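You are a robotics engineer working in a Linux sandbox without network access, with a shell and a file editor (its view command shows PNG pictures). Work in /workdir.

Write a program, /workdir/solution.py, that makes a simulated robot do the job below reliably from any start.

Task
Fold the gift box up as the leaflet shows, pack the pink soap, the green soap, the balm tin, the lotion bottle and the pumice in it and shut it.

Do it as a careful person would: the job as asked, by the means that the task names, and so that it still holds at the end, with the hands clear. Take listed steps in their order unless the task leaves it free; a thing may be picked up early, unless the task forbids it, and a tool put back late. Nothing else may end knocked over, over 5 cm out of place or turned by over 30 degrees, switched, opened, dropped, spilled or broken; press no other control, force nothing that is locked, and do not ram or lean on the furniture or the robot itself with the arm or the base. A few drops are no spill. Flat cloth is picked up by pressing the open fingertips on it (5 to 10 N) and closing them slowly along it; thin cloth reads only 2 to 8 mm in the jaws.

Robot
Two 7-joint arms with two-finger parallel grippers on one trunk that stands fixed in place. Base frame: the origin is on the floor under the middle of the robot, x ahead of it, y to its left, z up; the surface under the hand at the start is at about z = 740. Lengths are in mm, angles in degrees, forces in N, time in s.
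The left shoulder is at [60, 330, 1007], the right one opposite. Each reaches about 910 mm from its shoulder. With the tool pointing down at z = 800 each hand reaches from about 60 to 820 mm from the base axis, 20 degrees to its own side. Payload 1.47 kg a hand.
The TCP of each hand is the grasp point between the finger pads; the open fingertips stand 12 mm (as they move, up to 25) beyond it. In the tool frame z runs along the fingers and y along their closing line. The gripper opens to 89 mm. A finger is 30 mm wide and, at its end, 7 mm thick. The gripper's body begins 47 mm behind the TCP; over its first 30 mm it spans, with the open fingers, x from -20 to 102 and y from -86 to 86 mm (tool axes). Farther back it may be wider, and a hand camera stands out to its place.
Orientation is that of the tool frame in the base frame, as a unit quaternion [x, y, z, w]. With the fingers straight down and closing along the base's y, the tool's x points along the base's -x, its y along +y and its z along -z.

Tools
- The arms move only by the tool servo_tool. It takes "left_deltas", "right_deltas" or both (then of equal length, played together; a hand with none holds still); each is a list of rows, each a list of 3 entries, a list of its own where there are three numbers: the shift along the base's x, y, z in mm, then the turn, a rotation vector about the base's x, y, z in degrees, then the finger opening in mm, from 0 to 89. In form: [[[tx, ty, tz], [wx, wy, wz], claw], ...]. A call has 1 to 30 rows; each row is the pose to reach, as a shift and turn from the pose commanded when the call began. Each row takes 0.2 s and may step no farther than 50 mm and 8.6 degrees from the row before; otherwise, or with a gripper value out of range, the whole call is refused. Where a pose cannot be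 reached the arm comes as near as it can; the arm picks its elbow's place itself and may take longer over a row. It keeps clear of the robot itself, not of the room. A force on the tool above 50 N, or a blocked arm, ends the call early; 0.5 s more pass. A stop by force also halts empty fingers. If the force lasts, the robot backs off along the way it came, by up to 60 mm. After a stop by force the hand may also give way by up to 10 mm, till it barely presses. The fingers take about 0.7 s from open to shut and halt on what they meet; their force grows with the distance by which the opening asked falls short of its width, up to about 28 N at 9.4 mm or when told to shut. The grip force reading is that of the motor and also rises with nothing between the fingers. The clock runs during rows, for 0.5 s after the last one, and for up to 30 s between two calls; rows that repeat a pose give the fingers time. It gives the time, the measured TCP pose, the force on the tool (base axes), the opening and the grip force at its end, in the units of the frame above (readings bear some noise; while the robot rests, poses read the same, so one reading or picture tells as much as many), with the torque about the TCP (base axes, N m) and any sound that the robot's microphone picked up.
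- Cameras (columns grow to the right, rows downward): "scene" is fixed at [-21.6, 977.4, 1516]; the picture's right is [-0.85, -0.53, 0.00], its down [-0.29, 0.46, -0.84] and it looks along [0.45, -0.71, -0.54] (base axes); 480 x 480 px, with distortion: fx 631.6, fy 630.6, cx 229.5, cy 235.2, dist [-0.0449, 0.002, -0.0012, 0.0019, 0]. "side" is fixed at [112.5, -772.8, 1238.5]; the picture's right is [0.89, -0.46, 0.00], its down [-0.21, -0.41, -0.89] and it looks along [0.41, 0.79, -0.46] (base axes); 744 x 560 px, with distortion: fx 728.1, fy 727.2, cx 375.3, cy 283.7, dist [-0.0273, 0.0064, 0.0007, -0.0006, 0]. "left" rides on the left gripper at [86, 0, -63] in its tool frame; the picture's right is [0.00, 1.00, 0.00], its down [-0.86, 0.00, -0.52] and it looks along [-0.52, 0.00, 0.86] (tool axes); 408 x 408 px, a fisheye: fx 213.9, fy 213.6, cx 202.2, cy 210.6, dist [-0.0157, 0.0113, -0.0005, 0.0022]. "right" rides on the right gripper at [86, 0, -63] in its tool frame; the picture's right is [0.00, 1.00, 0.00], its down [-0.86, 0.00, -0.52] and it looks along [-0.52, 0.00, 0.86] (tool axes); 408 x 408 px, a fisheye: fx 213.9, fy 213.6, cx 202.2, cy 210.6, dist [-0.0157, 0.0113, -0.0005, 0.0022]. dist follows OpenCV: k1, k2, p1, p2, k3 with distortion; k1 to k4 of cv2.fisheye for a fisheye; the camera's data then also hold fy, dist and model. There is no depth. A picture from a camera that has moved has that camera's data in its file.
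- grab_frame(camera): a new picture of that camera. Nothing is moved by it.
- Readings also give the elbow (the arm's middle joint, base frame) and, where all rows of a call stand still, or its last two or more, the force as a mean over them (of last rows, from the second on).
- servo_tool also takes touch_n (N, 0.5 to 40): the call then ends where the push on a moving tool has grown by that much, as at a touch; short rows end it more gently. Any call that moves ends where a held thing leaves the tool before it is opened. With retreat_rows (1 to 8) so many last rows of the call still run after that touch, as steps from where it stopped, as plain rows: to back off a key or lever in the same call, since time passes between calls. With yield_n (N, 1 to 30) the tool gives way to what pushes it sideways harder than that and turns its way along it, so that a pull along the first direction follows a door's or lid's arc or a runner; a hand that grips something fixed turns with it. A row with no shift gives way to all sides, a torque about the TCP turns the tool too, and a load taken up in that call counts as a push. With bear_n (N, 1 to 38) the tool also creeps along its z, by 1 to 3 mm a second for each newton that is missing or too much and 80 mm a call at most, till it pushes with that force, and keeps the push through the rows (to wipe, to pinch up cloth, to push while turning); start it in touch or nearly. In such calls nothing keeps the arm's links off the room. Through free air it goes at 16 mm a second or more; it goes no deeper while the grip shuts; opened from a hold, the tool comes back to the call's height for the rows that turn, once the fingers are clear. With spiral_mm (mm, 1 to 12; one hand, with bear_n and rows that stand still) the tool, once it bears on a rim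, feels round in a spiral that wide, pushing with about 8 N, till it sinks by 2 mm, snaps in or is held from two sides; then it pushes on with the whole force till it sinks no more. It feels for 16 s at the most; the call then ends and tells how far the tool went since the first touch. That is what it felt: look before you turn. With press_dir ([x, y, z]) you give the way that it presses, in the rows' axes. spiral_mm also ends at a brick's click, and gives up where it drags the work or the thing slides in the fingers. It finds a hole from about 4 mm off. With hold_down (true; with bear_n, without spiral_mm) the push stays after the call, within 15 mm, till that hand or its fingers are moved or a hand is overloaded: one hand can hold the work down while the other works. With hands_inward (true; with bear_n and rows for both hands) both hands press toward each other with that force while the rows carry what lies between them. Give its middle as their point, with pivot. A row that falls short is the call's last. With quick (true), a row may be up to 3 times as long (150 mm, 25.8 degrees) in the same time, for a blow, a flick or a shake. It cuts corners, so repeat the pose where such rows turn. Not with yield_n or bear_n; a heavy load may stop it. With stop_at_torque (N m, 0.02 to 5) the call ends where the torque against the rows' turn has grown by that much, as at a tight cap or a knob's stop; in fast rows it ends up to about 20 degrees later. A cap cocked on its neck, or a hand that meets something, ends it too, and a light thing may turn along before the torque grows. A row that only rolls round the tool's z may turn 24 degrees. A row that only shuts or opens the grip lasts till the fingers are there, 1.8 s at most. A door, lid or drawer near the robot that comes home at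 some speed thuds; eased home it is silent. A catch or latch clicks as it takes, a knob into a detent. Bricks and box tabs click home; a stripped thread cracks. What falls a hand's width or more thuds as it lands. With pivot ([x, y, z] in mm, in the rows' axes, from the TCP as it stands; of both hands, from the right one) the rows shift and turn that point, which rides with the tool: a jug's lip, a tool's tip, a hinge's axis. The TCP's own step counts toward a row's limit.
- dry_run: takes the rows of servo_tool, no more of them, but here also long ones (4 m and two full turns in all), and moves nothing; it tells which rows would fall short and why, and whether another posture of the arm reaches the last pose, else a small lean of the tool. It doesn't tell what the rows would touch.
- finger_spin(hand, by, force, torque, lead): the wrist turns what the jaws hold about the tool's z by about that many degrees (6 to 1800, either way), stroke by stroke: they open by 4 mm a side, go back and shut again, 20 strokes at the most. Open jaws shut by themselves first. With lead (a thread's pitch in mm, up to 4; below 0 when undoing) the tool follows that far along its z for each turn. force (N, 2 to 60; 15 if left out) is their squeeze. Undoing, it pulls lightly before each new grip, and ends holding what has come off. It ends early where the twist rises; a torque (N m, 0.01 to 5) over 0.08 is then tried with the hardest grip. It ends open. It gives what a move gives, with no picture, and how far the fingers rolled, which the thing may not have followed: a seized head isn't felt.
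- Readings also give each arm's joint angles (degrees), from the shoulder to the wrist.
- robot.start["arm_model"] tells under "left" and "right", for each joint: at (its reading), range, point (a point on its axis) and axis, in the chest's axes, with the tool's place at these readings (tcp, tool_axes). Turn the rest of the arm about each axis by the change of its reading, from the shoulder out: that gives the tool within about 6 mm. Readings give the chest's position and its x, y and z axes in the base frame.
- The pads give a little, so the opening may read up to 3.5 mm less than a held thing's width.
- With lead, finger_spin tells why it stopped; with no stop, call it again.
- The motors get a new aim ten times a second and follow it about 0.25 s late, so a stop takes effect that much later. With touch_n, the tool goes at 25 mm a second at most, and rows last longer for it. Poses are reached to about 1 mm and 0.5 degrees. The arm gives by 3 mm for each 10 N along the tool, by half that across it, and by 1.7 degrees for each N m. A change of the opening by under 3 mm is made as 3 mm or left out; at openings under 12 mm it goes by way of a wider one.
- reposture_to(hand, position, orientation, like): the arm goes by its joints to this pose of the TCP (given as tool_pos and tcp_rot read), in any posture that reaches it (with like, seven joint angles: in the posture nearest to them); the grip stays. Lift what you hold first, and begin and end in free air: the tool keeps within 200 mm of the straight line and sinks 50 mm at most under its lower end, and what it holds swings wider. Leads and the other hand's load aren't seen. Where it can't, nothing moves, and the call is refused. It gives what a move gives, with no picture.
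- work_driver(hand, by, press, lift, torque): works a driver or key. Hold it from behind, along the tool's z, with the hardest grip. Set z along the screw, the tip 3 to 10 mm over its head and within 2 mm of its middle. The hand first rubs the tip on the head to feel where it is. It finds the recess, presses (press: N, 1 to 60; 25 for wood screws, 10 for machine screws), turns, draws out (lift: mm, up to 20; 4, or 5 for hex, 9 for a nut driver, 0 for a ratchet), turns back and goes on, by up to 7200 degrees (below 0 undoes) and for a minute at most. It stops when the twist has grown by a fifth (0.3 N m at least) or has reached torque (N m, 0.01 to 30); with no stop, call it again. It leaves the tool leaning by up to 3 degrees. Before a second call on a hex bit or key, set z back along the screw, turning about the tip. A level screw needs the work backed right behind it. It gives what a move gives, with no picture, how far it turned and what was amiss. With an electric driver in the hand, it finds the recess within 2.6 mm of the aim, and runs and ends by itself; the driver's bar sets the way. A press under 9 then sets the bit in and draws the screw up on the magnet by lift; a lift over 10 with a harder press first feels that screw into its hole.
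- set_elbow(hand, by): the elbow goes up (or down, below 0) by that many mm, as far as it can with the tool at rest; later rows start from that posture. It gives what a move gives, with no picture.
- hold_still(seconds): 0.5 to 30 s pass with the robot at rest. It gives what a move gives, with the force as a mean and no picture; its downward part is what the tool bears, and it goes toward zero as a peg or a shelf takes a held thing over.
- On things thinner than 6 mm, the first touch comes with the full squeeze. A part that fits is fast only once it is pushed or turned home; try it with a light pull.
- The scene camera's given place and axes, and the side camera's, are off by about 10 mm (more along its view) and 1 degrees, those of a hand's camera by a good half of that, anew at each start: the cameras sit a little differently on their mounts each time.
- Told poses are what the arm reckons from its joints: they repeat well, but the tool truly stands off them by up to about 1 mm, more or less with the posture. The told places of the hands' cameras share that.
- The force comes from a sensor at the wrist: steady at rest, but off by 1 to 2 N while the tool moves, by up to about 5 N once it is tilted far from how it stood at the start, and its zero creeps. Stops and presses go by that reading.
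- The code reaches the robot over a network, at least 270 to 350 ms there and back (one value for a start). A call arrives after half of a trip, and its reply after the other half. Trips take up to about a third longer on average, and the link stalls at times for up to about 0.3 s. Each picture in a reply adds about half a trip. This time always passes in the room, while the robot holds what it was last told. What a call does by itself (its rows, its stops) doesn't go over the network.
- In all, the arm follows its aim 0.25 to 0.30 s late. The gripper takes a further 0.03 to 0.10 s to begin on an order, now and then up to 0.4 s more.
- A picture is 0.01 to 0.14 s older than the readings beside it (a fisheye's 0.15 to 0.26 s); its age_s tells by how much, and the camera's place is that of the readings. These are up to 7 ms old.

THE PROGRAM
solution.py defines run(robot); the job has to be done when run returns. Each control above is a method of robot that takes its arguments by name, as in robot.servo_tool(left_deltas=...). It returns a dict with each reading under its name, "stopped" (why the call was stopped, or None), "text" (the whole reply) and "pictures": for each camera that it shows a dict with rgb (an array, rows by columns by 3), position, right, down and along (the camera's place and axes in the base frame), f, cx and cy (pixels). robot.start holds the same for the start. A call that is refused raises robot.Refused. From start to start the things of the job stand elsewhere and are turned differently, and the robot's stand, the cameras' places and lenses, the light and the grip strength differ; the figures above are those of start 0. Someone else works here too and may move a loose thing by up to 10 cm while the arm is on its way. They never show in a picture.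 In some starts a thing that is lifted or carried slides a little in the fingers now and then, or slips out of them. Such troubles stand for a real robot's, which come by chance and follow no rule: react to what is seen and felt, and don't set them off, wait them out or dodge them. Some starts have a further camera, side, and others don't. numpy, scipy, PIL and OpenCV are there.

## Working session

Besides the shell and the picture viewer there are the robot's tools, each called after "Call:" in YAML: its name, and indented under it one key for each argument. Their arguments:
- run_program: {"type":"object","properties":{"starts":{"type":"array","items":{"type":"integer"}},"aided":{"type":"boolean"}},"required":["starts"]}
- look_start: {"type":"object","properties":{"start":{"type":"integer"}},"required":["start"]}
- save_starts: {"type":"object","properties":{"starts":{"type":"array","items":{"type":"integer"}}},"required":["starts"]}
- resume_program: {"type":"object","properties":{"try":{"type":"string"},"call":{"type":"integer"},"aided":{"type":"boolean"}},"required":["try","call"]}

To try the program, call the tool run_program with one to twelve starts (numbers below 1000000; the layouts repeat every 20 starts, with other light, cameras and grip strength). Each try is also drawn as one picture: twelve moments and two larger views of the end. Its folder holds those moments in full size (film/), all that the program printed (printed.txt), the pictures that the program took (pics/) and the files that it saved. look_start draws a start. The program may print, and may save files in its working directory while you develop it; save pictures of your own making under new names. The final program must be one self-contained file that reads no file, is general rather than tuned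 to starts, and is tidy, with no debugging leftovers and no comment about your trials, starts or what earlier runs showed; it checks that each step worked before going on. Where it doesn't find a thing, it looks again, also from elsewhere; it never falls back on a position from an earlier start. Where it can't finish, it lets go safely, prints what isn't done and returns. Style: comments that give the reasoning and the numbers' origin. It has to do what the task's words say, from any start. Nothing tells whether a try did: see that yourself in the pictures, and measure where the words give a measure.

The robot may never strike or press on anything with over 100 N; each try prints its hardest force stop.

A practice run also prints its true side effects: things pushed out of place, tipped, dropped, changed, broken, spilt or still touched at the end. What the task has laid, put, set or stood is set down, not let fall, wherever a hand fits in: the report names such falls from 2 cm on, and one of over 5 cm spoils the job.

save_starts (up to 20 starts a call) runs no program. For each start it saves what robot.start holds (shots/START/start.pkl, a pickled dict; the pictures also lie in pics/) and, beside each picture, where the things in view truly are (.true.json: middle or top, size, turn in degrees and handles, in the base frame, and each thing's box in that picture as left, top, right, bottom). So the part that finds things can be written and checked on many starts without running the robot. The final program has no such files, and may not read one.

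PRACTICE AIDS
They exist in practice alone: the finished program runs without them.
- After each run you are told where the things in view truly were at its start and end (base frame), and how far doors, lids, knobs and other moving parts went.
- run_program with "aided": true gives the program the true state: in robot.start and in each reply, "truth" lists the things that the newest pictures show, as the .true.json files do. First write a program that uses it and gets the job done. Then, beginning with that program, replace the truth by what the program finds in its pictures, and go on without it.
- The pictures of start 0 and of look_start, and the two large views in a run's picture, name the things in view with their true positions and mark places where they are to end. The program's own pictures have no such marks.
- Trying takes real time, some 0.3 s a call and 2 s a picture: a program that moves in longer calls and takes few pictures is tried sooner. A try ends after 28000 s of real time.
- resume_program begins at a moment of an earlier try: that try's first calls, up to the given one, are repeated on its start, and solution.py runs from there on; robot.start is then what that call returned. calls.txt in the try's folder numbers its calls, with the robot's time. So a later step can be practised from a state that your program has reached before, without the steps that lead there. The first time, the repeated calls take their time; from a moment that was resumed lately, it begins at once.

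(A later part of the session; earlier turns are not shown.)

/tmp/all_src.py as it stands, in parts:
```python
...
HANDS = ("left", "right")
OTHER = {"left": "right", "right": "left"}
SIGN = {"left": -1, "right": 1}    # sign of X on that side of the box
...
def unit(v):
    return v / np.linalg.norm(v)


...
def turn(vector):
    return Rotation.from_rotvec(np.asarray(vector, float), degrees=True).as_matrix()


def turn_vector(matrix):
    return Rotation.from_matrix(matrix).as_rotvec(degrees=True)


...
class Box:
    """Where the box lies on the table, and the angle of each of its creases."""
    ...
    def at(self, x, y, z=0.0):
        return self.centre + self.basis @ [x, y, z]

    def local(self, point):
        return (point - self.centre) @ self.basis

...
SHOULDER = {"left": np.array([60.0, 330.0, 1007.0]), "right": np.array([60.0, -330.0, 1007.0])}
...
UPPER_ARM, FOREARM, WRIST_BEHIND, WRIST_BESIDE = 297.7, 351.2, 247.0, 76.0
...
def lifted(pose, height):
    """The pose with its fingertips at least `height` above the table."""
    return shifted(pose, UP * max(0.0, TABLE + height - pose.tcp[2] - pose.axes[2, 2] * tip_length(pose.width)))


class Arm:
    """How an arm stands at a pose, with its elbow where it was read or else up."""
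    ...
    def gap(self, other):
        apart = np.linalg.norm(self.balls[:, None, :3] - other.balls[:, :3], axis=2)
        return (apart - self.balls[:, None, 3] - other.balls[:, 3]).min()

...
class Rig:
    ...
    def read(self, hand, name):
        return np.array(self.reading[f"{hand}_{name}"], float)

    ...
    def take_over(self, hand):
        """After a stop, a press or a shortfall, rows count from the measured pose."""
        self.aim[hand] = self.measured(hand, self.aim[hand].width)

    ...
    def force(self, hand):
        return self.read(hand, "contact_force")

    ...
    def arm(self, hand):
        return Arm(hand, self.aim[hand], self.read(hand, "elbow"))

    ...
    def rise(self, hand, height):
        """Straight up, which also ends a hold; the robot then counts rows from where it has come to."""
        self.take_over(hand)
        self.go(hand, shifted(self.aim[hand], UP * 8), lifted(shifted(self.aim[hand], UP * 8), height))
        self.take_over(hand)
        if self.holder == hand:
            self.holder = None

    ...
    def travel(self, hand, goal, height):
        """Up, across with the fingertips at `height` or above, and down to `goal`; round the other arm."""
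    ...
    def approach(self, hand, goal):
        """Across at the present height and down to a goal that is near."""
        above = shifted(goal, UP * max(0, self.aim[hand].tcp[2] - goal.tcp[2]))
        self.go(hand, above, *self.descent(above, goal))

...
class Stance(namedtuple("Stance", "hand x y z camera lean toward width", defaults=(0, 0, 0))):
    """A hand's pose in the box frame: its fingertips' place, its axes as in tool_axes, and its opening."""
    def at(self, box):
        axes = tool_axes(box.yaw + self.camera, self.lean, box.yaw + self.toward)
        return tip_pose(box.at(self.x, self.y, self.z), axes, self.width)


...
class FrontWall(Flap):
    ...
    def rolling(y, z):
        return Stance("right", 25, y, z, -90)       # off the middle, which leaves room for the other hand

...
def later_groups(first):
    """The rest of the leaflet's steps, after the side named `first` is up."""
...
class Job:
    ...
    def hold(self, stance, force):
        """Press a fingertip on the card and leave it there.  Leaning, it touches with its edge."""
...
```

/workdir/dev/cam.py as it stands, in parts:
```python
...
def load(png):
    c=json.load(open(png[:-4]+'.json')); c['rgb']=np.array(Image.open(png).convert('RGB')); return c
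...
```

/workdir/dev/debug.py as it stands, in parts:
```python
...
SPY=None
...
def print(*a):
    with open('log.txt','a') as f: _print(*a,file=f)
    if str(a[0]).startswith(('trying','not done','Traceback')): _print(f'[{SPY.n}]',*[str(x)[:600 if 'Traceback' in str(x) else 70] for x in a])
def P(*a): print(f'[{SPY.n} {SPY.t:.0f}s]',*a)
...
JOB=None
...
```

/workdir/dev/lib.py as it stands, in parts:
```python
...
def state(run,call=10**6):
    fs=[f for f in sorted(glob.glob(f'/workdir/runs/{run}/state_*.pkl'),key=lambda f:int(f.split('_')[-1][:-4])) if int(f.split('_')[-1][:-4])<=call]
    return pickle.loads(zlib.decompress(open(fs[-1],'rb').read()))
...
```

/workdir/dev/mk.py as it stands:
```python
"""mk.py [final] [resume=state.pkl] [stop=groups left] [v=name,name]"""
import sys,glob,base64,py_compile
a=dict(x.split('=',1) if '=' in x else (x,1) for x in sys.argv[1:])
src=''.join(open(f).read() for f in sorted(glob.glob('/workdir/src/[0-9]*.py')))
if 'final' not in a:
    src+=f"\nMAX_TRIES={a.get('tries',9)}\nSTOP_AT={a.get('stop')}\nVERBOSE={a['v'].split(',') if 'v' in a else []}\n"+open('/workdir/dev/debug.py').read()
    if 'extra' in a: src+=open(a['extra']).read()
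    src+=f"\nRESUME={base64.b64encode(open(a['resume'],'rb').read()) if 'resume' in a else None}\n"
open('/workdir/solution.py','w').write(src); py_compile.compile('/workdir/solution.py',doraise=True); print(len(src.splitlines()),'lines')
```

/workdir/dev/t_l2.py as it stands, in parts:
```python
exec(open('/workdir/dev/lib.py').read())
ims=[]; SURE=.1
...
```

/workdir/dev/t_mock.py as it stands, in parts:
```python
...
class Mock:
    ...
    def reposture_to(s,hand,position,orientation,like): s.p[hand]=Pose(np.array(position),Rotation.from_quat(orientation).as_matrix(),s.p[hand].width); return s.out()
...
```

View /workdir/runs/049_start5/film.png

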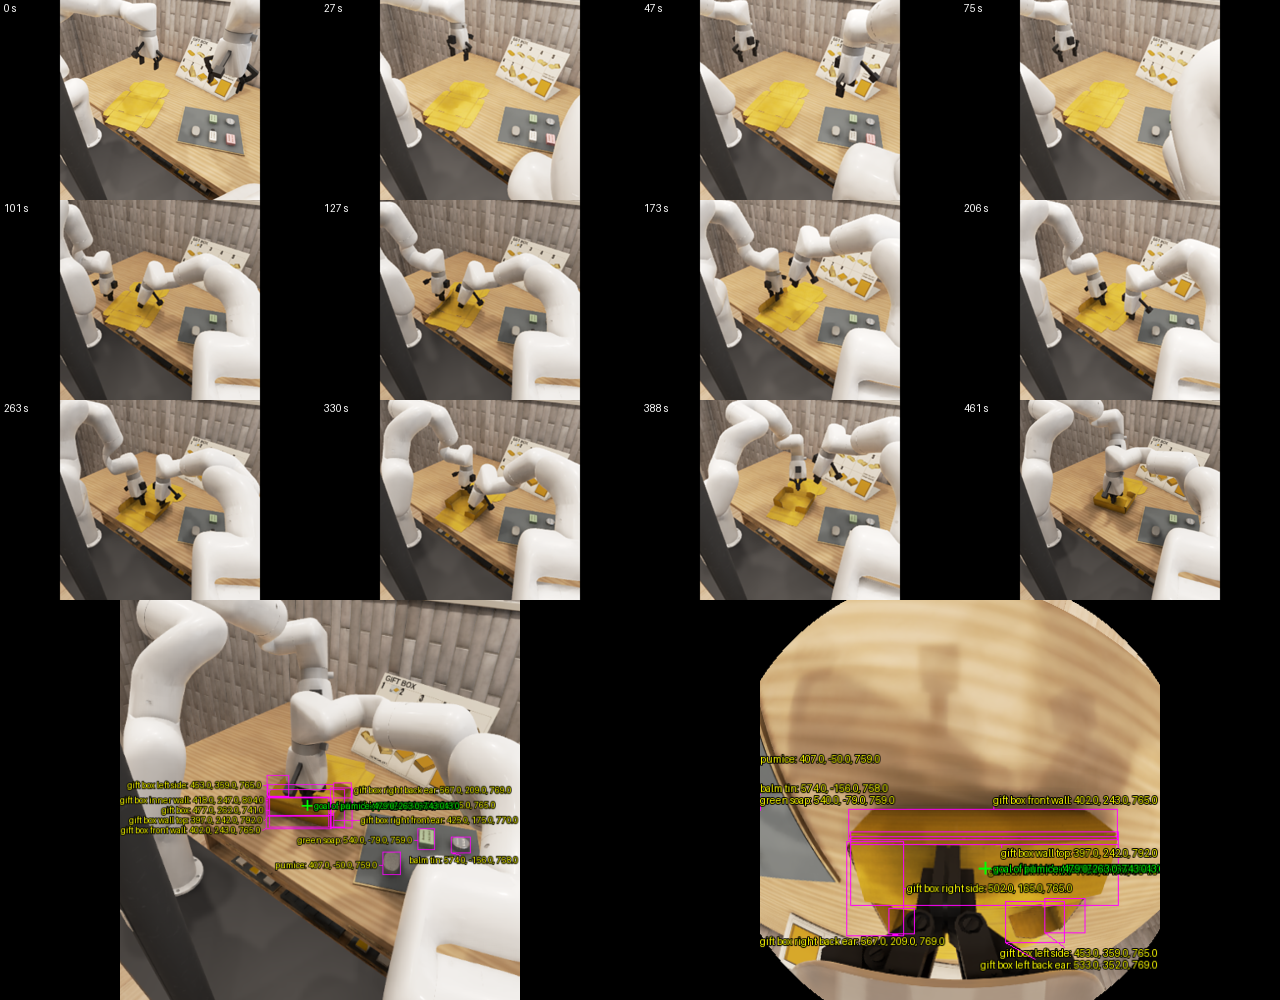

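```bash
cd /workdir; cat > dev/x1.py <<'E'
def info(g,tag):
    for h in HANDS:
        a=Arm(h,g.aim[h]); P(tag,h,'elbow',g.read(h,'elbow'),'model',a.elbow,'j',g.read(h,'joint angles'))
def dry(g,h,way):
    rows=[[(p.tcp-g.aim[h].tcp).tolist(),turn_vector(p.axes@g.aim[h].axes.T).tolist(),0.] for p in way]
    t=g.robot.r.dry_run(**{h+'_deltas':rows})['text']; P('dry',t[:500])
    P('  gaps',[round(Arm(h,p).gap(g.arm(OTHER[h]))) for p in way])
def go_on(job):
    g,box=job.rig,job.box; G=job.groups[0]; F=G.steps[0]
    info(g,'start'); job.hold(G.holder,G.force); info(g,'held')
    g.travel('right',lifted(F.stances[0].at(box),115),115); info(g,'over')
    way=[F.rolling(y,z).at(box) for y,z in [(-130,60)]+F.OVER+F.DOWN]
    dry(g,'right',way)
    r=g.robot.set_elbow(hand='left',by=60); g.reading=r; P(r['text'][:300]); info(g,'elbow up'); P(g.force('left')); dry(g,'right',way)
    g.rise('left',115); info(g,'risen')
    for j3 in (20,-20,40,-40):
        goal=g.aim['left']; a=Arm('left',goal); like=[a.azimuth,20,j3,90,0,70,a.roll]
        like=g.read('left','joint angles'); like[2]+=j3; like[0]-=j3
        try: g.reading=g.robot.reposture_to(hand='left',position=goal.tcp.tolist(),like=like.tolist(),orientation=Rotation.from_matrix(goal.axes).as_quat().tolist())
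        except g.robot.Refused as e: P('refused',e)
        g.take_over('left'); info(g,f'like {j3}')
        g.approach('left',lifted(G.holder.at(box),14)); info(g,'down'); dry(g,'right',way); g.rise('left',115)
Job.go_on=go_on
E
python3 dev/mk.py resume=runs/049_start5/state_162.pkl extra=dev/x1.py; ls runs/049_start5/state*; python3 - <<'E'
import pickle
s=pickle.load(open('/workdir/shots/0/start.pkl','rb')); 
for h in ('left','right'):
    m=s['arm_model'][h]; print(h, m if not isinstance(m,dict) else {k:v for k,v in m.items()})
E
```

```text
1662 lines
runs/049_start5/state_030.pkl
runs/049_start5/state_059.pkl
runs/049_start5/state_072.pkl
runs/049_start5/state_119.pkl
runs/049_start5/state_149.pkl
runs/049_start5/state_162.pkl
left {'at': [28.51, -0.99, 3.94, 112.65, 0.12, 68.37, -147.53], 'range': [[-175.0, 175.0], [-116.0, 118.0], [-175.0, 175.0], [-3.0, 181.0], [-175.0, 175.0], [-95.0, 178.0], [-175.0, 175.0]], 'point': [[60.0, 330.0, 0.0], [60.0, 330.0, 0.0], [55.6, 332.4, 293.0], [99.9, 304.2, 293.9], [392.6, 118.1, 239.4], [392.6, 118.1, 239.4], [456.7, 77.4, 142.4]], 'axis': [[0.0, 0.0, -1.0], [0.4774, 0.8787, 0.0], [0.0151, -0.0082, -0.9999], [0.5366, 0.8438, 0.0012], [-0.7845, 0.4983, 0.3692], [0.5359, 0.8443, -0.0008], [0.0009, 0.0003, 1.0]], 'slides': [False, False, False, False, False, False, False], 'tcp': [456.6, 77.3, -7.4], 'tool_axes': [[-1.0, -0.0011, 0.0009], [-0.0011, 1.0, -0.0003], [-0.0009, -0.0003, -1.0]]}
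right {'at': [-64.98, -39.73, 48.31, 125.2, 28.64, 84.58, 152.77], 'range': [[-175.0, 175.0], [-116.0, 118.0], [-175.0, 175.0], [-3.0, 181.0], [-175.0, 175.0], [-95.0, 178.0], [-175.0, 175.0]], 'point': [[60.0, -330.0, 0.0], [60.0, -330.0, 0.0], [-19.2, -160.3, 225.3], [27.7, -168.0, 247.7], [353.7, -293.6, 282.5], [353.7, -293.6, 282.5], [421.2, -328.3, 185.4]], 'axis': [[0.0, 0.0, 1.0], [0.9061, 0.423, 0.0], [-0.2704, 0.5792, 0.7691], [0.3598, 0.8017, -0.4773], [0.8856, -0.4545, -0.0958], [0.4565, 0.8897, -0.0002], [-0.0014, 0.0005, -1.0]], 'slides': [False, False, False, False, False, False, False], 'tcp': [421.0, -328.2, 35.6], 'tool_axes': [[-1.0, -0.0011, 0.0014], [-0.0011, 1.0, 0.0005], [-0.0014, 0.0005, -1.0]]}
```

Call:
resume_program:
  try: "049_start5"
  call: 162
  aided: true

```text
start 5: the program ran to its end; ended at 409 s after 8 calls; force stops 0; side effects: none; picture: runs/050_start5/film.png
truly, at the start (base frame, mm): gift box middle [371.0, 322.0, 741.0], turned -73.0 degrees; pink soap middle [462.0, -200.0, 759.0], turned 24.0 degrees; gift box inside top [372.0, 322.0, 743.0], turned -73.0 degrees; green soap middle [540.0, -79.0, 759.0], turned 24.0 degrees; balm tin middle [574.0, -156.0, 758.0], turned 24.0 degrees; lotion bottle middle [435.0, -125.0, 759.0], turned 24.0 degrees; pumice middle [407.0, -50.0, 759.0], turned 24.0 degrees; gift box right back ear middle [500.0, 236.0, 741.0], turned to 0.0 degrees (shut 90.0, open 0.0); gift box back wall middle [464.0, 351.0, 741.0], turned to -0.0 degrees (shut 90.0, open 0.0); gift box right side middle [407.0, 206.0, 741.0], turned to 0.0 degrees (shut 90.0, open 0.0); gift box right lid wing middle [589.0, 275.0, 741.0], turned to 0.0 degrees (shut 90.0, open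 0.0); gift box lid middle [553.0, 379.0, 741.0], turned to 0.0 degrees (shut 90.0, open 0.0); gift box front wall middle [277.0, 292.0, 741.0], turned to -0.0 degrees (shut 90.0, open 0.0); gift box right front ear middle [311.0, 177.0, 741.0], turned to -0.0 degrees (shut 90.0, open 0.0); gift box left back ear middle [428.0, 466.0, 741.0], turned to 0.0 degrees (shut 90.0, open 0.0); gift box left side middle [335.0, 437.0, 741.0], turned to 0.0 degrees (shut 90.0, open 0.0)
truly, at the end (base frame, mm): gift box middle [469.0, 259.0, 741.0], turned -75.0 degrees; pink soap middle [462.0, -200.0, 759.0], turned 24.0 degrees; gift box inside top [470.0, 259.0, 743.0], turned -75.0 degrees; green soap middle [540.0, -79.0, 759.0], turned 24.0 degrees; balm tin middle [574.0, -156.0, 758.0], turned 24.0 degrees; lotion bottle middle [435.0, -125.0, 759.0], turned 24.0 degrees; pumice middle [407.0, -50.0, 759.0], turned 24.0 degrees; gift box inner wall middle [321.0, 219.0, 742.0], turned to -0.0 degrees (shut 90.0, open 0.0); gift box wall top middle [347.0, 226.0, 742.0], turned to -0.0 degrees (shut 90.0, open 0.0); gift box front wall middle [374.0, 233.0, 742.0], turned to 0.0 degrees (shut 90.0, open 0.0); gift box left front ear middle [378.0, 307.0, 769.0], turned to 81.0 degrees (shut 90.0, open 0.0); gift box right front ear middle [415.0, 171.0, 769.0], turned to 83.5 degrees (shut 90.0, open 0.0); gift box left back ear middle [523.0, 349.0, 768.0], turned to 79.4 degrees (shut 90.0, open 0.0); gift box right back ear middle [559.0, 207.0, 769.0], turned to 82.8 degrees (shut 90.0, open 0.0); gift box back wall middle [564.0, 284.0, 742.0], turned to 0.1 degrees (shut 90.0, open 0.0); gift box left side middle [443.0, 355.0, 766.0], turned to 83.5 degrees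 (shut 90.0, open 0.0)
truly, parts that move: gift box right back ear turns from 90 (shut) to 0 (open) degrees: 0 at the start, -8.2 to 153.4 on the way, 82.8 at the end; gift box back wall turns from 90 (shut) to 0 (open) degrees: -0 at the start, -0 to 0.2 on the way, 0.1 at the end; gift box right side turns from 90 (shut) to 0 (open) degrees: 0 at the start, 0 to 138.5 on the way, 82.4 at the end; gift box right lid wing turns from 90 (shut) to 0 (open) degrees: 0 at the start, 0 to 0.2 on the way, 0.2 at the end; gift box lid turns from 90 (shut) to 0 (open) degrees: 0 at the start, -0.1 to 0 on the way, -0 at the end; gift box front wall turns from 90 (shut) to 0 (open) degrees: -0 at the start, -0 to 0.1 on the way, 0 at the end; gift box right front ear turns from 90 (shut) to 0 (open) degrees: -0 at the start, -8.2 to 159.8 on the way, 83.5 at the end; gift box left back ear turns from 90 (shut) to 0 (open) degrees: 0 at the start, -11.3 to 152.9 on the way, 79.4 at the end
[168] Traceback Traceback (most recent call last):
  File "solution.py", line 1633, in run
    s.go_on()
    ~~~~~~~^^
  File "solution.py", line 1648, in go_on
    g.travel('right',lifted(F.stances[0].at(box),115),115); info(g,'over')
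    ~~~~~~~~^^^^^^^^^^^^^^^^^^^^^^^^^^^^^^^^^^^^^^^^^^^^^^
  File "solution.py", line 724, in travel
    self.go(hand, *best[1])
    ~~~~~~~^^^^^^^^^^^^^^^^
  File "solution.py", line 674, in go
    return self.play({hand: way}, **options)
           ~~~~~~~~~^^^^^^^^^^^^^^^^^^^^^^^^
  File "solution.py", line 1572, in g
    r=f(self,*a,**k)
  File "solution.py", line
[168] not done: front wall, flap, left wing, left back ear, right wing, righ
```

```bash
cd /workdir; cat runs/050_start5/log.txt | cut -c1-260 | grep -v "^    \+[~^]\|File"; sed -n 123,128p runs/049_start5/log.txt | cut -c1-200
```

```text
[162 384s] start left elbow [ 128.   334.1 1297. ] model [ 121.3  347.8 1297.8] j [ 32.5   4.  -49.  119.5  19.5  64.   63.7]
[162 384s] start right elbow [ 239.1 -242.8 1228.1] model [ 199.4 -203.3 1237.5] j [ 17.5  33.1  33.2  86.6  -8.2  54.3 138.7]
[166 394s]   hold l tip [ 0.3 48.3 10. ] F [ 0.4 -2.8 28.1] w 0.0
[166 394s] held left elbow [ 263.1  261.8 1214.1] model [ 260.   338.2 1227.3] j [ 26.1  37.2 -32.1 105.2  37.8  72.1  16.4]
[166 394s] held right elbow [ 239.1 -242.8 1228.1] model [ 199.4 -203.3 1237.5] j [ 17.5  33.1  33.1  86.6  -8.2  54.3 138.7]
   ~[168]  ['right hand out of reach, approached as far as the arm can: row 19 (row 19: the arm would meet the other arm; short by 0.0 mm and 7.0 degrees)']
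Traceback Traceback (most recent call last):
    s.go_on()
    g.travel('right',lifted(F.stances[0].at(box),115),115); info(g,'over')
    self.go(hand, *best[1])
    return self.play({hand: way}, **options)
    r=f(self,*a,**k)
    raise Upset(stopped or "a pose was out of reach")
<run_path>.Upset: a pose was out of reach

not done: front wall, flap, left wing, left back ear, right wing, right back ear, back wall, packing, lid (a pose was out of reach)
[168 405s]   at upset l tip [ 0.3 48.3 10. ] F [ 0.4 -2.9 28.1] w 0.0 | r tip [  -0.2 -197.9  114.9] F [ 0.1 -0.   0.2] w 0.0
   ~[169]  ['right hand out of reach, approached as far as the arm can: row 1 (row 1: the arm would meet the other arm; short by 8.0 mm and 0.0 degrees)']
[170 408s] end
[166 395s]   hold l tip [ 0.3 48.6 10. ] F [ 0.6 -2.1 27.7] w 0.0
[170 406s]   see1 130/138 box [470.7 256.5] -75.6 err [2.6 0.1] -0.6 ls=85/84 lfe=82/81 lbe=80/79 rs=86/82 rfe=82/84 rbe=83/83
[170 406s]   step front wall right
[170 406s]   step inner wall right
[171 409s]        r tip [   0.9 -197.3    8.8] F [ 0.1 -0.2  0.2] w 0.0  rbe=83 rs=82 rfe=84 lbe=79 ls=84 lfe=81
[172 412s]        r tip [   0.7 -197.5    0.8] F [-0.   0.2  0.5] w 0.0 ['touch_n'] rbe=83 rs=82 rfe=84 lbe=79 ls=84 lfe=81
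```

```bash
cd /workdir; cat > dev/x1.py <<'E'
def chain(model, angles):
    axes, shift, places = np.eye(3), np.zeros(3), []
    for point, axis, change in zip(np.array(model["point"]), np.array(model["axis"]), angles - model["at"]):
        places.append(axes @ point + shift)
        spin = turn(unit(axis) * change)
        axes, shift = axes @ spin, shift + axes @ (point - spin @ point)
    return axes @ model["tcp"] + shift, axes @ np.array(model["tool_axes"]).T, places[3]
def posture(g,hand,goal,swing):
    model=MODEL[hand]; chest=np.array([0,0,1007.]); arm=Arm(hand,goal); out=unit(goal.tcp-WRIST_BEHIND*goal.axes[:,2]-SHOULDER[hand])
    elbow=SHOULDER[hand]+turn(out*swing*SIGN[hand])@(arm.elbow-SHOULDER[hand])
    def err(q):
        t,a,e=chain(model,q); return np.concatenate([t+chest-goal.tcp,5*turn_vector(a@goal.axes.T),0.1*(e+chest-elbow)])
    side=-SIGN[hand]; r=least_squares(err,[-side*arm.azimuth,20,0,90,0,70,np.clip(side*arm.roll,-170,170)],bounds=np.array(model['range']).T)
    P('want',elbow,'q',r.x,'cost',r.cost); return r.x
def info(g,tag,hs=HANDS):
    for h in hs:
        a=Arm(h,g.aim[h]); P(tag,h,'elbow',g.read(h,'elbow'),'model',a.elbow,'j',g.read(h,'joint angles'))
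def parts(a,b,ha,hb):
    B=[np.vstack([x.balls,[[*(x.elbow+(SHOULDER[h]-x.elbow)*k/5),58] for k in range(1,6)]]) for x,h in ((a,ha),(b,hb))]
    d=np.linalg.norm(B[0][:,None,:3]-B[1][:,:3],axis=2)-B[0][:,None,3]-B[1][:,3]; i,j=np.unravel_index(d.argmin(),d.shape); return f'{d.min():.0f}({i},{j})'
import re
def dry(g,h,way,tag):
    rows=[[(p.tcp-g.aim[h].tcp).tolist(),turn_vector(p.axes@g.aim[h].axes.T).tolist(),0.] for p in way]
    t=g.robot.r.dry_run(**{h+'_deltas':rows})['text']; m=re.search(r'row (\d+)',t); P('dry',tag,t[:200].replace('\n',' '))
    k=int(m[1])-1 if m else len(way)-1
    P('  at',JOB.box.local(way[k].tcp),'gaps',[parts(Arm(h,p),g.arm(OTHER[h]),h,OTHER[h]) for p in way[max(0,k-1):k+1]])
def probes(g,box,F):
    dry(g,'right',[F.rolling(y,z).at(box) for y,z in [(-130,60)]+F.OVER+F.DOWN],'roll')
    for z in (10,65,115,170):
        for x in (25,-40):
            dry(g,'right',[Stance('right',120,-200,z,-90).at(box)]+[Stance('right',x+100-k*8,-200,z,-90).at(box) for k in range(29)],f'x{z}') if x==25 else 0
        dry(g,'right',[Stance('right',120,-100,z,-90).at(box)]+[Stance('right',120-k*7,-60,z,-90).at(box) for k in range(29)],f'x-60 {z}')
    for z in (10,55): dry(g,'right',[Stance('right',60,-100,z,-90).at(box)]+[Stance('right',40,-90+k*4,z,-90).at(box) for k in range(29)],f'y {z}')
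def go_on(job):
    g,box=job.rig,job.box; G=job.groups[0]; F=G.steps[0]
    job.hold(G.holder,G.force); info(g,'held')
    g.travel('right',Stance('right',130,-120,115,-90).at(box),115); info(g,'over')
    probes(g,box,F)
    for swing in (25,45):
        g.rise('left',62); goal=g.aim['left']; t=SPY.t
        g.reading=g.robot.reposture_to(hand='left',position=goal.tcp.tolist(),like=posture(g,'left',goal,swing).tolist(),orientation=Rotation.from_matrix(goal.axes).as_quat().tolist())
        g.take_over('left'); info(g,f'swing {swing} {SPY.t-t:.1f}s',['left']); P(g.aim['left'].tcp-goal.tcp)
        g.approach('left',lifted(G.holder.at(box),14)); info(g,'down',['left'])
        if swing==25: probes(g,box,F)
    g.rise('left',115); g.shift('left',np.array([-100,150,50])); info(g,'away',['left']); g.shift('left',-np.array([-100,150,50])); info(g,'back',['left'])
Job.go_on=go_on
E
python3 - <<'E'
import pickle
s=pickle.load(open('/workdir/shots/5/start.pkl','rb'))
open('/workdir/dev/x1.py','a').write('MODEL='+repr(s['arm_model'])+'\n')
E
python3 dev/mk.py resume=runs/049_start5/state_162.pkl extra=dev/x1.py; python3 - <<'E'
exec(open('/workdir/dev/lib.py').read())
P=print
s=open('/workdir/dev/x1.py').read().replace('Job.go_on=go_on',''); exec(s)
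st=state('049_start5'); box=Box(*st['box']); g=later_groups(st['first'])[2]
print(chain(MODEL['left'],np.array([26.1,37.2,-32.1,105.2,37.8,72.1,16.4])),g.holder.at(box))
posture(None,'left',g.holder.at(box),25)
E
```

```text
1686 lines
(array([ 525.21,  277.17, -237.02]), array([[ 0.65,  0.67, -0.35],
       [ 0.59, -0.74, -0.32],
       [-0.47,  0.  , -0.88]]), array([263.19, 261.52, 206.45])) Pose(tcp=array([524.58, 277.35, 763.44]), axes=array([[ 0.65,  0.68, -0.35],
       [ 0.6 , -0.74, -0.32],
       [-0.47,  0.  , -0.88]]), width=0)
want [ 256.72  434.08 1204.72] q [-36.41  40.26  39.38 107.87  -6.39  60.81  47.08] cost 0.00184397641689349
```

Call:
resume_program:
  try: "049_start5"
  call: 162
  aided: true

```text
start 5: the program ran to its end; ended at 430 s after 37 calls; force stops 0; side effects: none; picture: runs/051_start5/film.png
truly, at the start (base frame, mm): gift box middle [371.0, 322.0, 741.0], turned -73.0 degrees; pink soap middle [462.0, -200.0, 759.0], turned 24.0 degrees; gift box inside top [372.0, 322.0, 743.0], turned -73.0 degrees; green soap middle [540.0, -79.0, 759.0], turned 24.0 degrees; balm tin middle [574.0, -156.0, 758.0], turned 24.0 degrees; lotion bottle middle [435.0, -125.0, 759.0], turned 24.0 degrees; pumice middle [407.0, -50.0, 759.0], turned 24.0 degrees; gift box right back ear middle [500.0, 236.0, 741.0], turned to 0.0 degrees (shut 90.0, open 0.0); gift box back wall middle [464.0, 351.0, 741.0], turned to -0.0 degrees (shut 90.0, open 0.0); gift box right side middle [407.0, 206.0, 741.0], turned to 0.0 degrees (shut 90.0, open 0.0); gift box right lid wing middle [589.0, 275.0, 741.0], turned to 0.0 degrees (shut 90.0, open 0.0); gift box lid middle [553.0, 379.0, 741.0], turned to 0.0 degrees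 (shut 90.0, open 0.0); gift box front wall middle [277.0, 292.0, 741.0], turned to -0.0 degrees (shut 90.0, open 0.0); gift box right front ear middle [311.0, 177.0, 741.0], turned to -0.0 degrees (shut 90.0, open 0.0); gift box left back ear middle [428.0, 466.0, 741.0], turned to 0.0 degrees (shut 90.0, open 0.0); gift box left side middle [335.0, 437.0, 741.0], turned to 0.0 degrees (shut 90.0, open 0.0)
truly, at the end (base frame, mm): gift box middle [467.0, 256.0, 741.0], turned -75.0 degrees; pink soap middle [462.0, -200.0, 759.0], turned 24.0 degrees; gift box inside top [469.0, 256.0, 743.0], turned -75.0 degrees; green soap middle [540.0, -79.0, 759.0], turned 24.0 degrees; balm tin middle [574.0, -156.0, 758.0], turned 24.0 degrees; lotion bottle middle [435.0, -125.0, 759.0], turned 24.0 degrees; pumice middle [407.0, -50.0, 759.0], turned 24.0 degrees; gift box left back ear middle [522.0, 346.0, 768.0], turned to 79.3 degrees (shut 90.0, open 0.0); gift box right front ear middle [414.0, 168.0, 769.0], turned to 83.5 degrees (shut 90.0, open 0.0); gift box right back ear middle [558.0, 204.0, 769.0], turned to 82.7 degrees (shut 90.0, open 0.0); gift box back wall middle [562.0, 281.0, 742.0], turned to 0.0 degrees (shut 90.0, open 0.0); gift box left side middle [442.0, 352.0, 766.0], turned to 83.5 degrees (shut 90.0, open 0.0); gift box right side middle [493.0, 160.0, 765.0], turned to 82.3 degrees (shut 90.0, open 0.0); gift box left front ear middle [376.0, 305.0, 769.0], turned to 81.0 degrees (shut 90.0, open 0.0); gift box lid middle [652.0, 305.0, 742.0], turned to -0.0 degrees (shut 90.0, open 0.0); gift box wall top middle [346.0, 223.0, 742.0], turned to -0.0 degrees (shut 90.0, open 0.0)
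truly, parts that move: gift box right back ear turns from 90 (shut) to 0 (open) degrees: 0 at the start, 0 to 82.8 on the way, 82.7 at the end; gift box back wall turns from 90 (shut) to 0 (open) degrees: -0 at the start, -0 to 0.2 on the way, 0 at the end; gift box right side turns from 90 (shut) to 0 (open) degrees: 0 at the start, 0 to 82.4 on the way, 82.3 at the end; gift box right lid wing turns from 90 (shut) to 0 (open) degrees: 0 at the start, 0 to 0 on the way, 0 at the end; gift box lid turns from 90 (shut) to 0 (open) degrees: 0 at the start, 0 to 0 on the way, -0 at the end; gift box front wall turns from 90 (shut) to 0 (open) degrees: -0 at the start, -0 to 0.1 on the way, 0 at the end; gift box right front ear turns from 90 (shut) to 0 (open) degrees: -0 at the start, -0 to 83.6 on the way, 83.5 at the end; gift box left back ear turns from 90 (shut) to 0 (open) degrees: 0 at the start, 0 to 79.4 on the way, 79.3 at the end
```

```bash
cd /workdir; cat runs/051_start5/log.txt | cut -c1-230 | grep -v "^    \+[~^]\|File"
```

```text
[166 394s]   hold l tip [ 0.6 48.3  9.8] F [ 0.8 -2.7 27.7] w 0.0
[166 394s] held left elbow [ 261.9  262.  1214.9] model [ 258.3  338.  1228.9] j [ 26.3  36.8 -32.1 105.8  37.9  71.4  16.2]
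[166 394s] held right elbow [ 239.  -242.9 1228. ] model [ 199.4 -203.3 1237.5] j [ 17.5  33.1  33.1  86.6  -8.2  54.3 138.7]
[168 404s] over left elbow [ 261.9  262.  1214.9] model [ 258.3  338.  1228.9] j [ 26.3  36.8 -32.1 105.8  37.9  71.4  16.2]
[168 404s] over right elbow [ 302.  -312.1 1180.1] model [ 146.9 -215.1 1267.5] j [  -8.    52.    79.5  104.   -53.8   73.2 -107.8]
[168 404s] dry roll right hand would fall short: row 4, 5, 6, 7 (row 4: the arm would meet the other arm; short by 19.0 mm and 0.0 degrees; another posture of the arm reaches the last pose)
[168 404s]   at [ 25.  -55.   94.6] gaps ['11(13,21)', '0(13,21)']
[168 404s] dry x10 every row is in reach
[168 404s]   at [ -99.  -200.    33.6] gaps ['-3(17,27)', '-8(17,27)']
[168 404s] dry x-60 10 every row is in reach
[168 404s]   at [-76.  -60.   33.6] gaps ['10(19,21)', '6(19,21)']
[168 404s] dry x65 every row is in reach
[168 404s]   at [ -99.  -200.    88.6] gaps ['-32(17,26)', '-37(17,26)']
[168 404s] dry x-60 65 right hand would fall short: row 16, 17, 18, 19, 20, 21, 22, 23, 24, 25, 26, 27, 28, 29, 30 (row 16: the arm would meet the other arm; short by 4.0 mm and 0.0 degrees; no clear posture reaches the las
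[168 404s]   at [ 22.  -60.   88.6] gaps ['8(13,21)', '2(13,21)']
[168 404s] dry x115 right hand would fall short: row 19, 20, 21, 22, 23, 24, 25, 26, 27, 28, 29, 30 (row 19: the arm would meet the other arm; short by 8.0 mm and 0.0 degrees; no clear posture reaches the last pose from 
[168 404s]   at [ -11.  -200.   138.6] gaps ['14(13,23)', '11(13,23)']
[168 404s] dry x-60 115 right hand would fall short: row 12, 13, 14, 15, 16, 17, 18, 19, 20, 21, 22, 23, 24, 25, 26, 27, 28, 29, 30 (row 12: the arm would meet the other arm; short by 3.0 mm and 0.0 degrees; no clear posture
[168 404s]   at [ 50.  -60.  138.6] gaps ['19(13,21)', '13(13,21)']
[168 404s] dry x170 right hand would fall short: row 10, 11, 12, 13, 14, 15, 16, 17, 18, 19, 20, 21, 22, 23, 24, 25, 26, 27, 28, 29, 30 (row 10: the arm would meet the other arm; short by 7.0 mm and 0.0 degrees; no clear
[168 404s]   at [  61.  -200.   193.6] gaps ['41(13,23)', '34(13,23)']
[168 404s] dry x-60 170 right hand would fall short: row 12, 13, 14, 15, 16, 17, 18, 19, 20, 21, 22, 23, 24, 25, 26, 27, 28, 29, 30 (row 12: the arm would meet the other arm; short by 10.0 mm and 0.0 degrees; no clear postur
[168 404s]   at [ 50.  -60.  193.6] gaps ['7(11,21)', '0(11,21)']
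[168 404s] dry y 10 every row is in reach
[168 404s]   at [40.  22.  33.6] gaps ['-5(10,14)', '-9(10,14)']
[168 404s] dry y 55 every row is in reach
[168 404s]   at [40.  22.  78.6] gaps ['-2(9,14)', '-6(9,14)']
[169 410s] want [ 236.8  435.1 1222.3] q [-41.1  36.   45.  108.   -5.6  66.6  48.3] cost 0.0008191042854948672
[170 412s] swing 25 2.7s left elbow [ 238.   428.1 1224.9] model [ 241.   338.  1243.2] j [-39.   35.   42.5 107.9  -3.7  66.4  46.7]
[170 412s] [ 0.5  0.1 -0.3]
[171 414s] down left elbow [ 253.1  432.1 1210. ] model [ 257.1  337.9 1230. ] j [-36.7  38.9  39.8 107.6  -5.5  62.4  47.1]
[171 414s] dry roll every row is in reach
[171 414s]   at [ 25.  -54.   28.1] gaps ['20(14,14)', '33(14,14)']
[171 414s] dry x10 every row is in reach
[171 414s]   at [ -99.  -200.    33.6] gaps ['38(17,28)', '31(17,28)']
[171 414s] dry x-60 10 every row is in reach
[171 414s]   at [-76.  -60.   33.6] gaps ['30(13,20)', '28(13,20)']
[171 414s] dry x65 right hand would fall short: row 30 (row 30: the arm would meet the other arm; short by 4.0 mm and 0.0 degrees; no clear posture reaches the last pose from here; it does with the tool turned by [8.0, 
[171 414s]   at [ -99.  -200.    88.6] gaps ['34(17,27)', '27(17,27)']
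[171 414s] dry x-60 65 right hand would fall short: row 30 (row 30: the arm is stretched; short by 7.0 mm and 0.0 degrees; no clear posture reaches the last pose from here; it does with the tool turned by [13.0, -8.0, 0.0] 
[171 414s]   at [-76.  -60.   88.6] gaps ['1(13,21)', '-4(13,21)']
[171 414s] dry x115 right hand would fall short: row 30 (row 30: the arm would meet the other arm; short by 5.0 mm and 0.0 degrees; no clear posture reaches the last pose from here; it does with the tool turned by [8.0, 
[171 414s]   at [ -99.  -200.   138.6] gaps ['28(13,26)', '21(13,26)']
[171 414s] dry x-60 115 right hand would fall short: row 29, 30 (row 29: the arm is stretched; short by 9.0 mm and 0.0 degrees; no clear posture reaches the last pose from here; it does with the tool turned by [13.0, -8.0, 0
[171 414s]   at [-69.  -60.  138.6] gaps ['-7(13,21)', '-13(13,21)']
[171 414s] dry x170 right hand would fall short: row 23, 24, 25, 26, 27, 28, 29, 30 (row 23: the arm would meet the other arm; short by 4.0 mm and 0.0 degrees; no clear posture reaches the last pose from here; it does wi
[171 414s]   at [ -43.  -200.   193.6] gaps ['69(11,26)', '62(11,26)']
[171 414s] dry x-60 170 right hand would fall short: row 26, 27, 28, 29, 30 (row 26: the arm is stretched; short by 6.0 mm and 0.0 degrees; no clear posture reaches the last pose from here; it does with the tool turned by [2
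[171 414s]   at [-48.  -60.  193.6] gaps ['-0(11,21)', '-6(11,21)']
[171 414s] dry y 10 every row is in reach
[171 414s]   at [40.  22.  33.6] gaps ['-4(10,14)', '-7(10,14)']
[171 414s] dry y 55 every row is in reach
[171 414s]   at [40.  22.  78.6] gaps ['-2(9,14)', '-5(9,14)']
[172 420s] want [ 233.   499.5 1180.1] q [-55.8  49.7  65.7 106.  -24.1  72.1  62.6] cost 6.988573897957703e-05
[173 422s] swing 45 1.7s left elbow [ 232.9  489.1 1190.1] model [ 236.6  337.9 1246.6] j [-54.   46.9  62.9 106.2 -21.1  71.   60.3]
[173 422s] [ 0.3  0.1 -0.3]
[174 423s] down left elbow [ 249.1  491.1 1171.1] model [ 257.1  337.9 1230. ] j [-50.8  50.7  57.8 106.8 -23.6  66.   59.9]
[176 427s] away left elbow [  98.8  485.  1257.9] model [ 136.5  360.2 1293.1] j [-94.7  29.9  83.5 115.8 -13.4  85.4  40.8]
[177 430s] back left elbow [ 218.   481.  1209.2] model [ 215.9  337.6 1260.5] j [-56.4  42.6  67.2 103.8 -16.9  77.   59.8]
[177 430s] end
```

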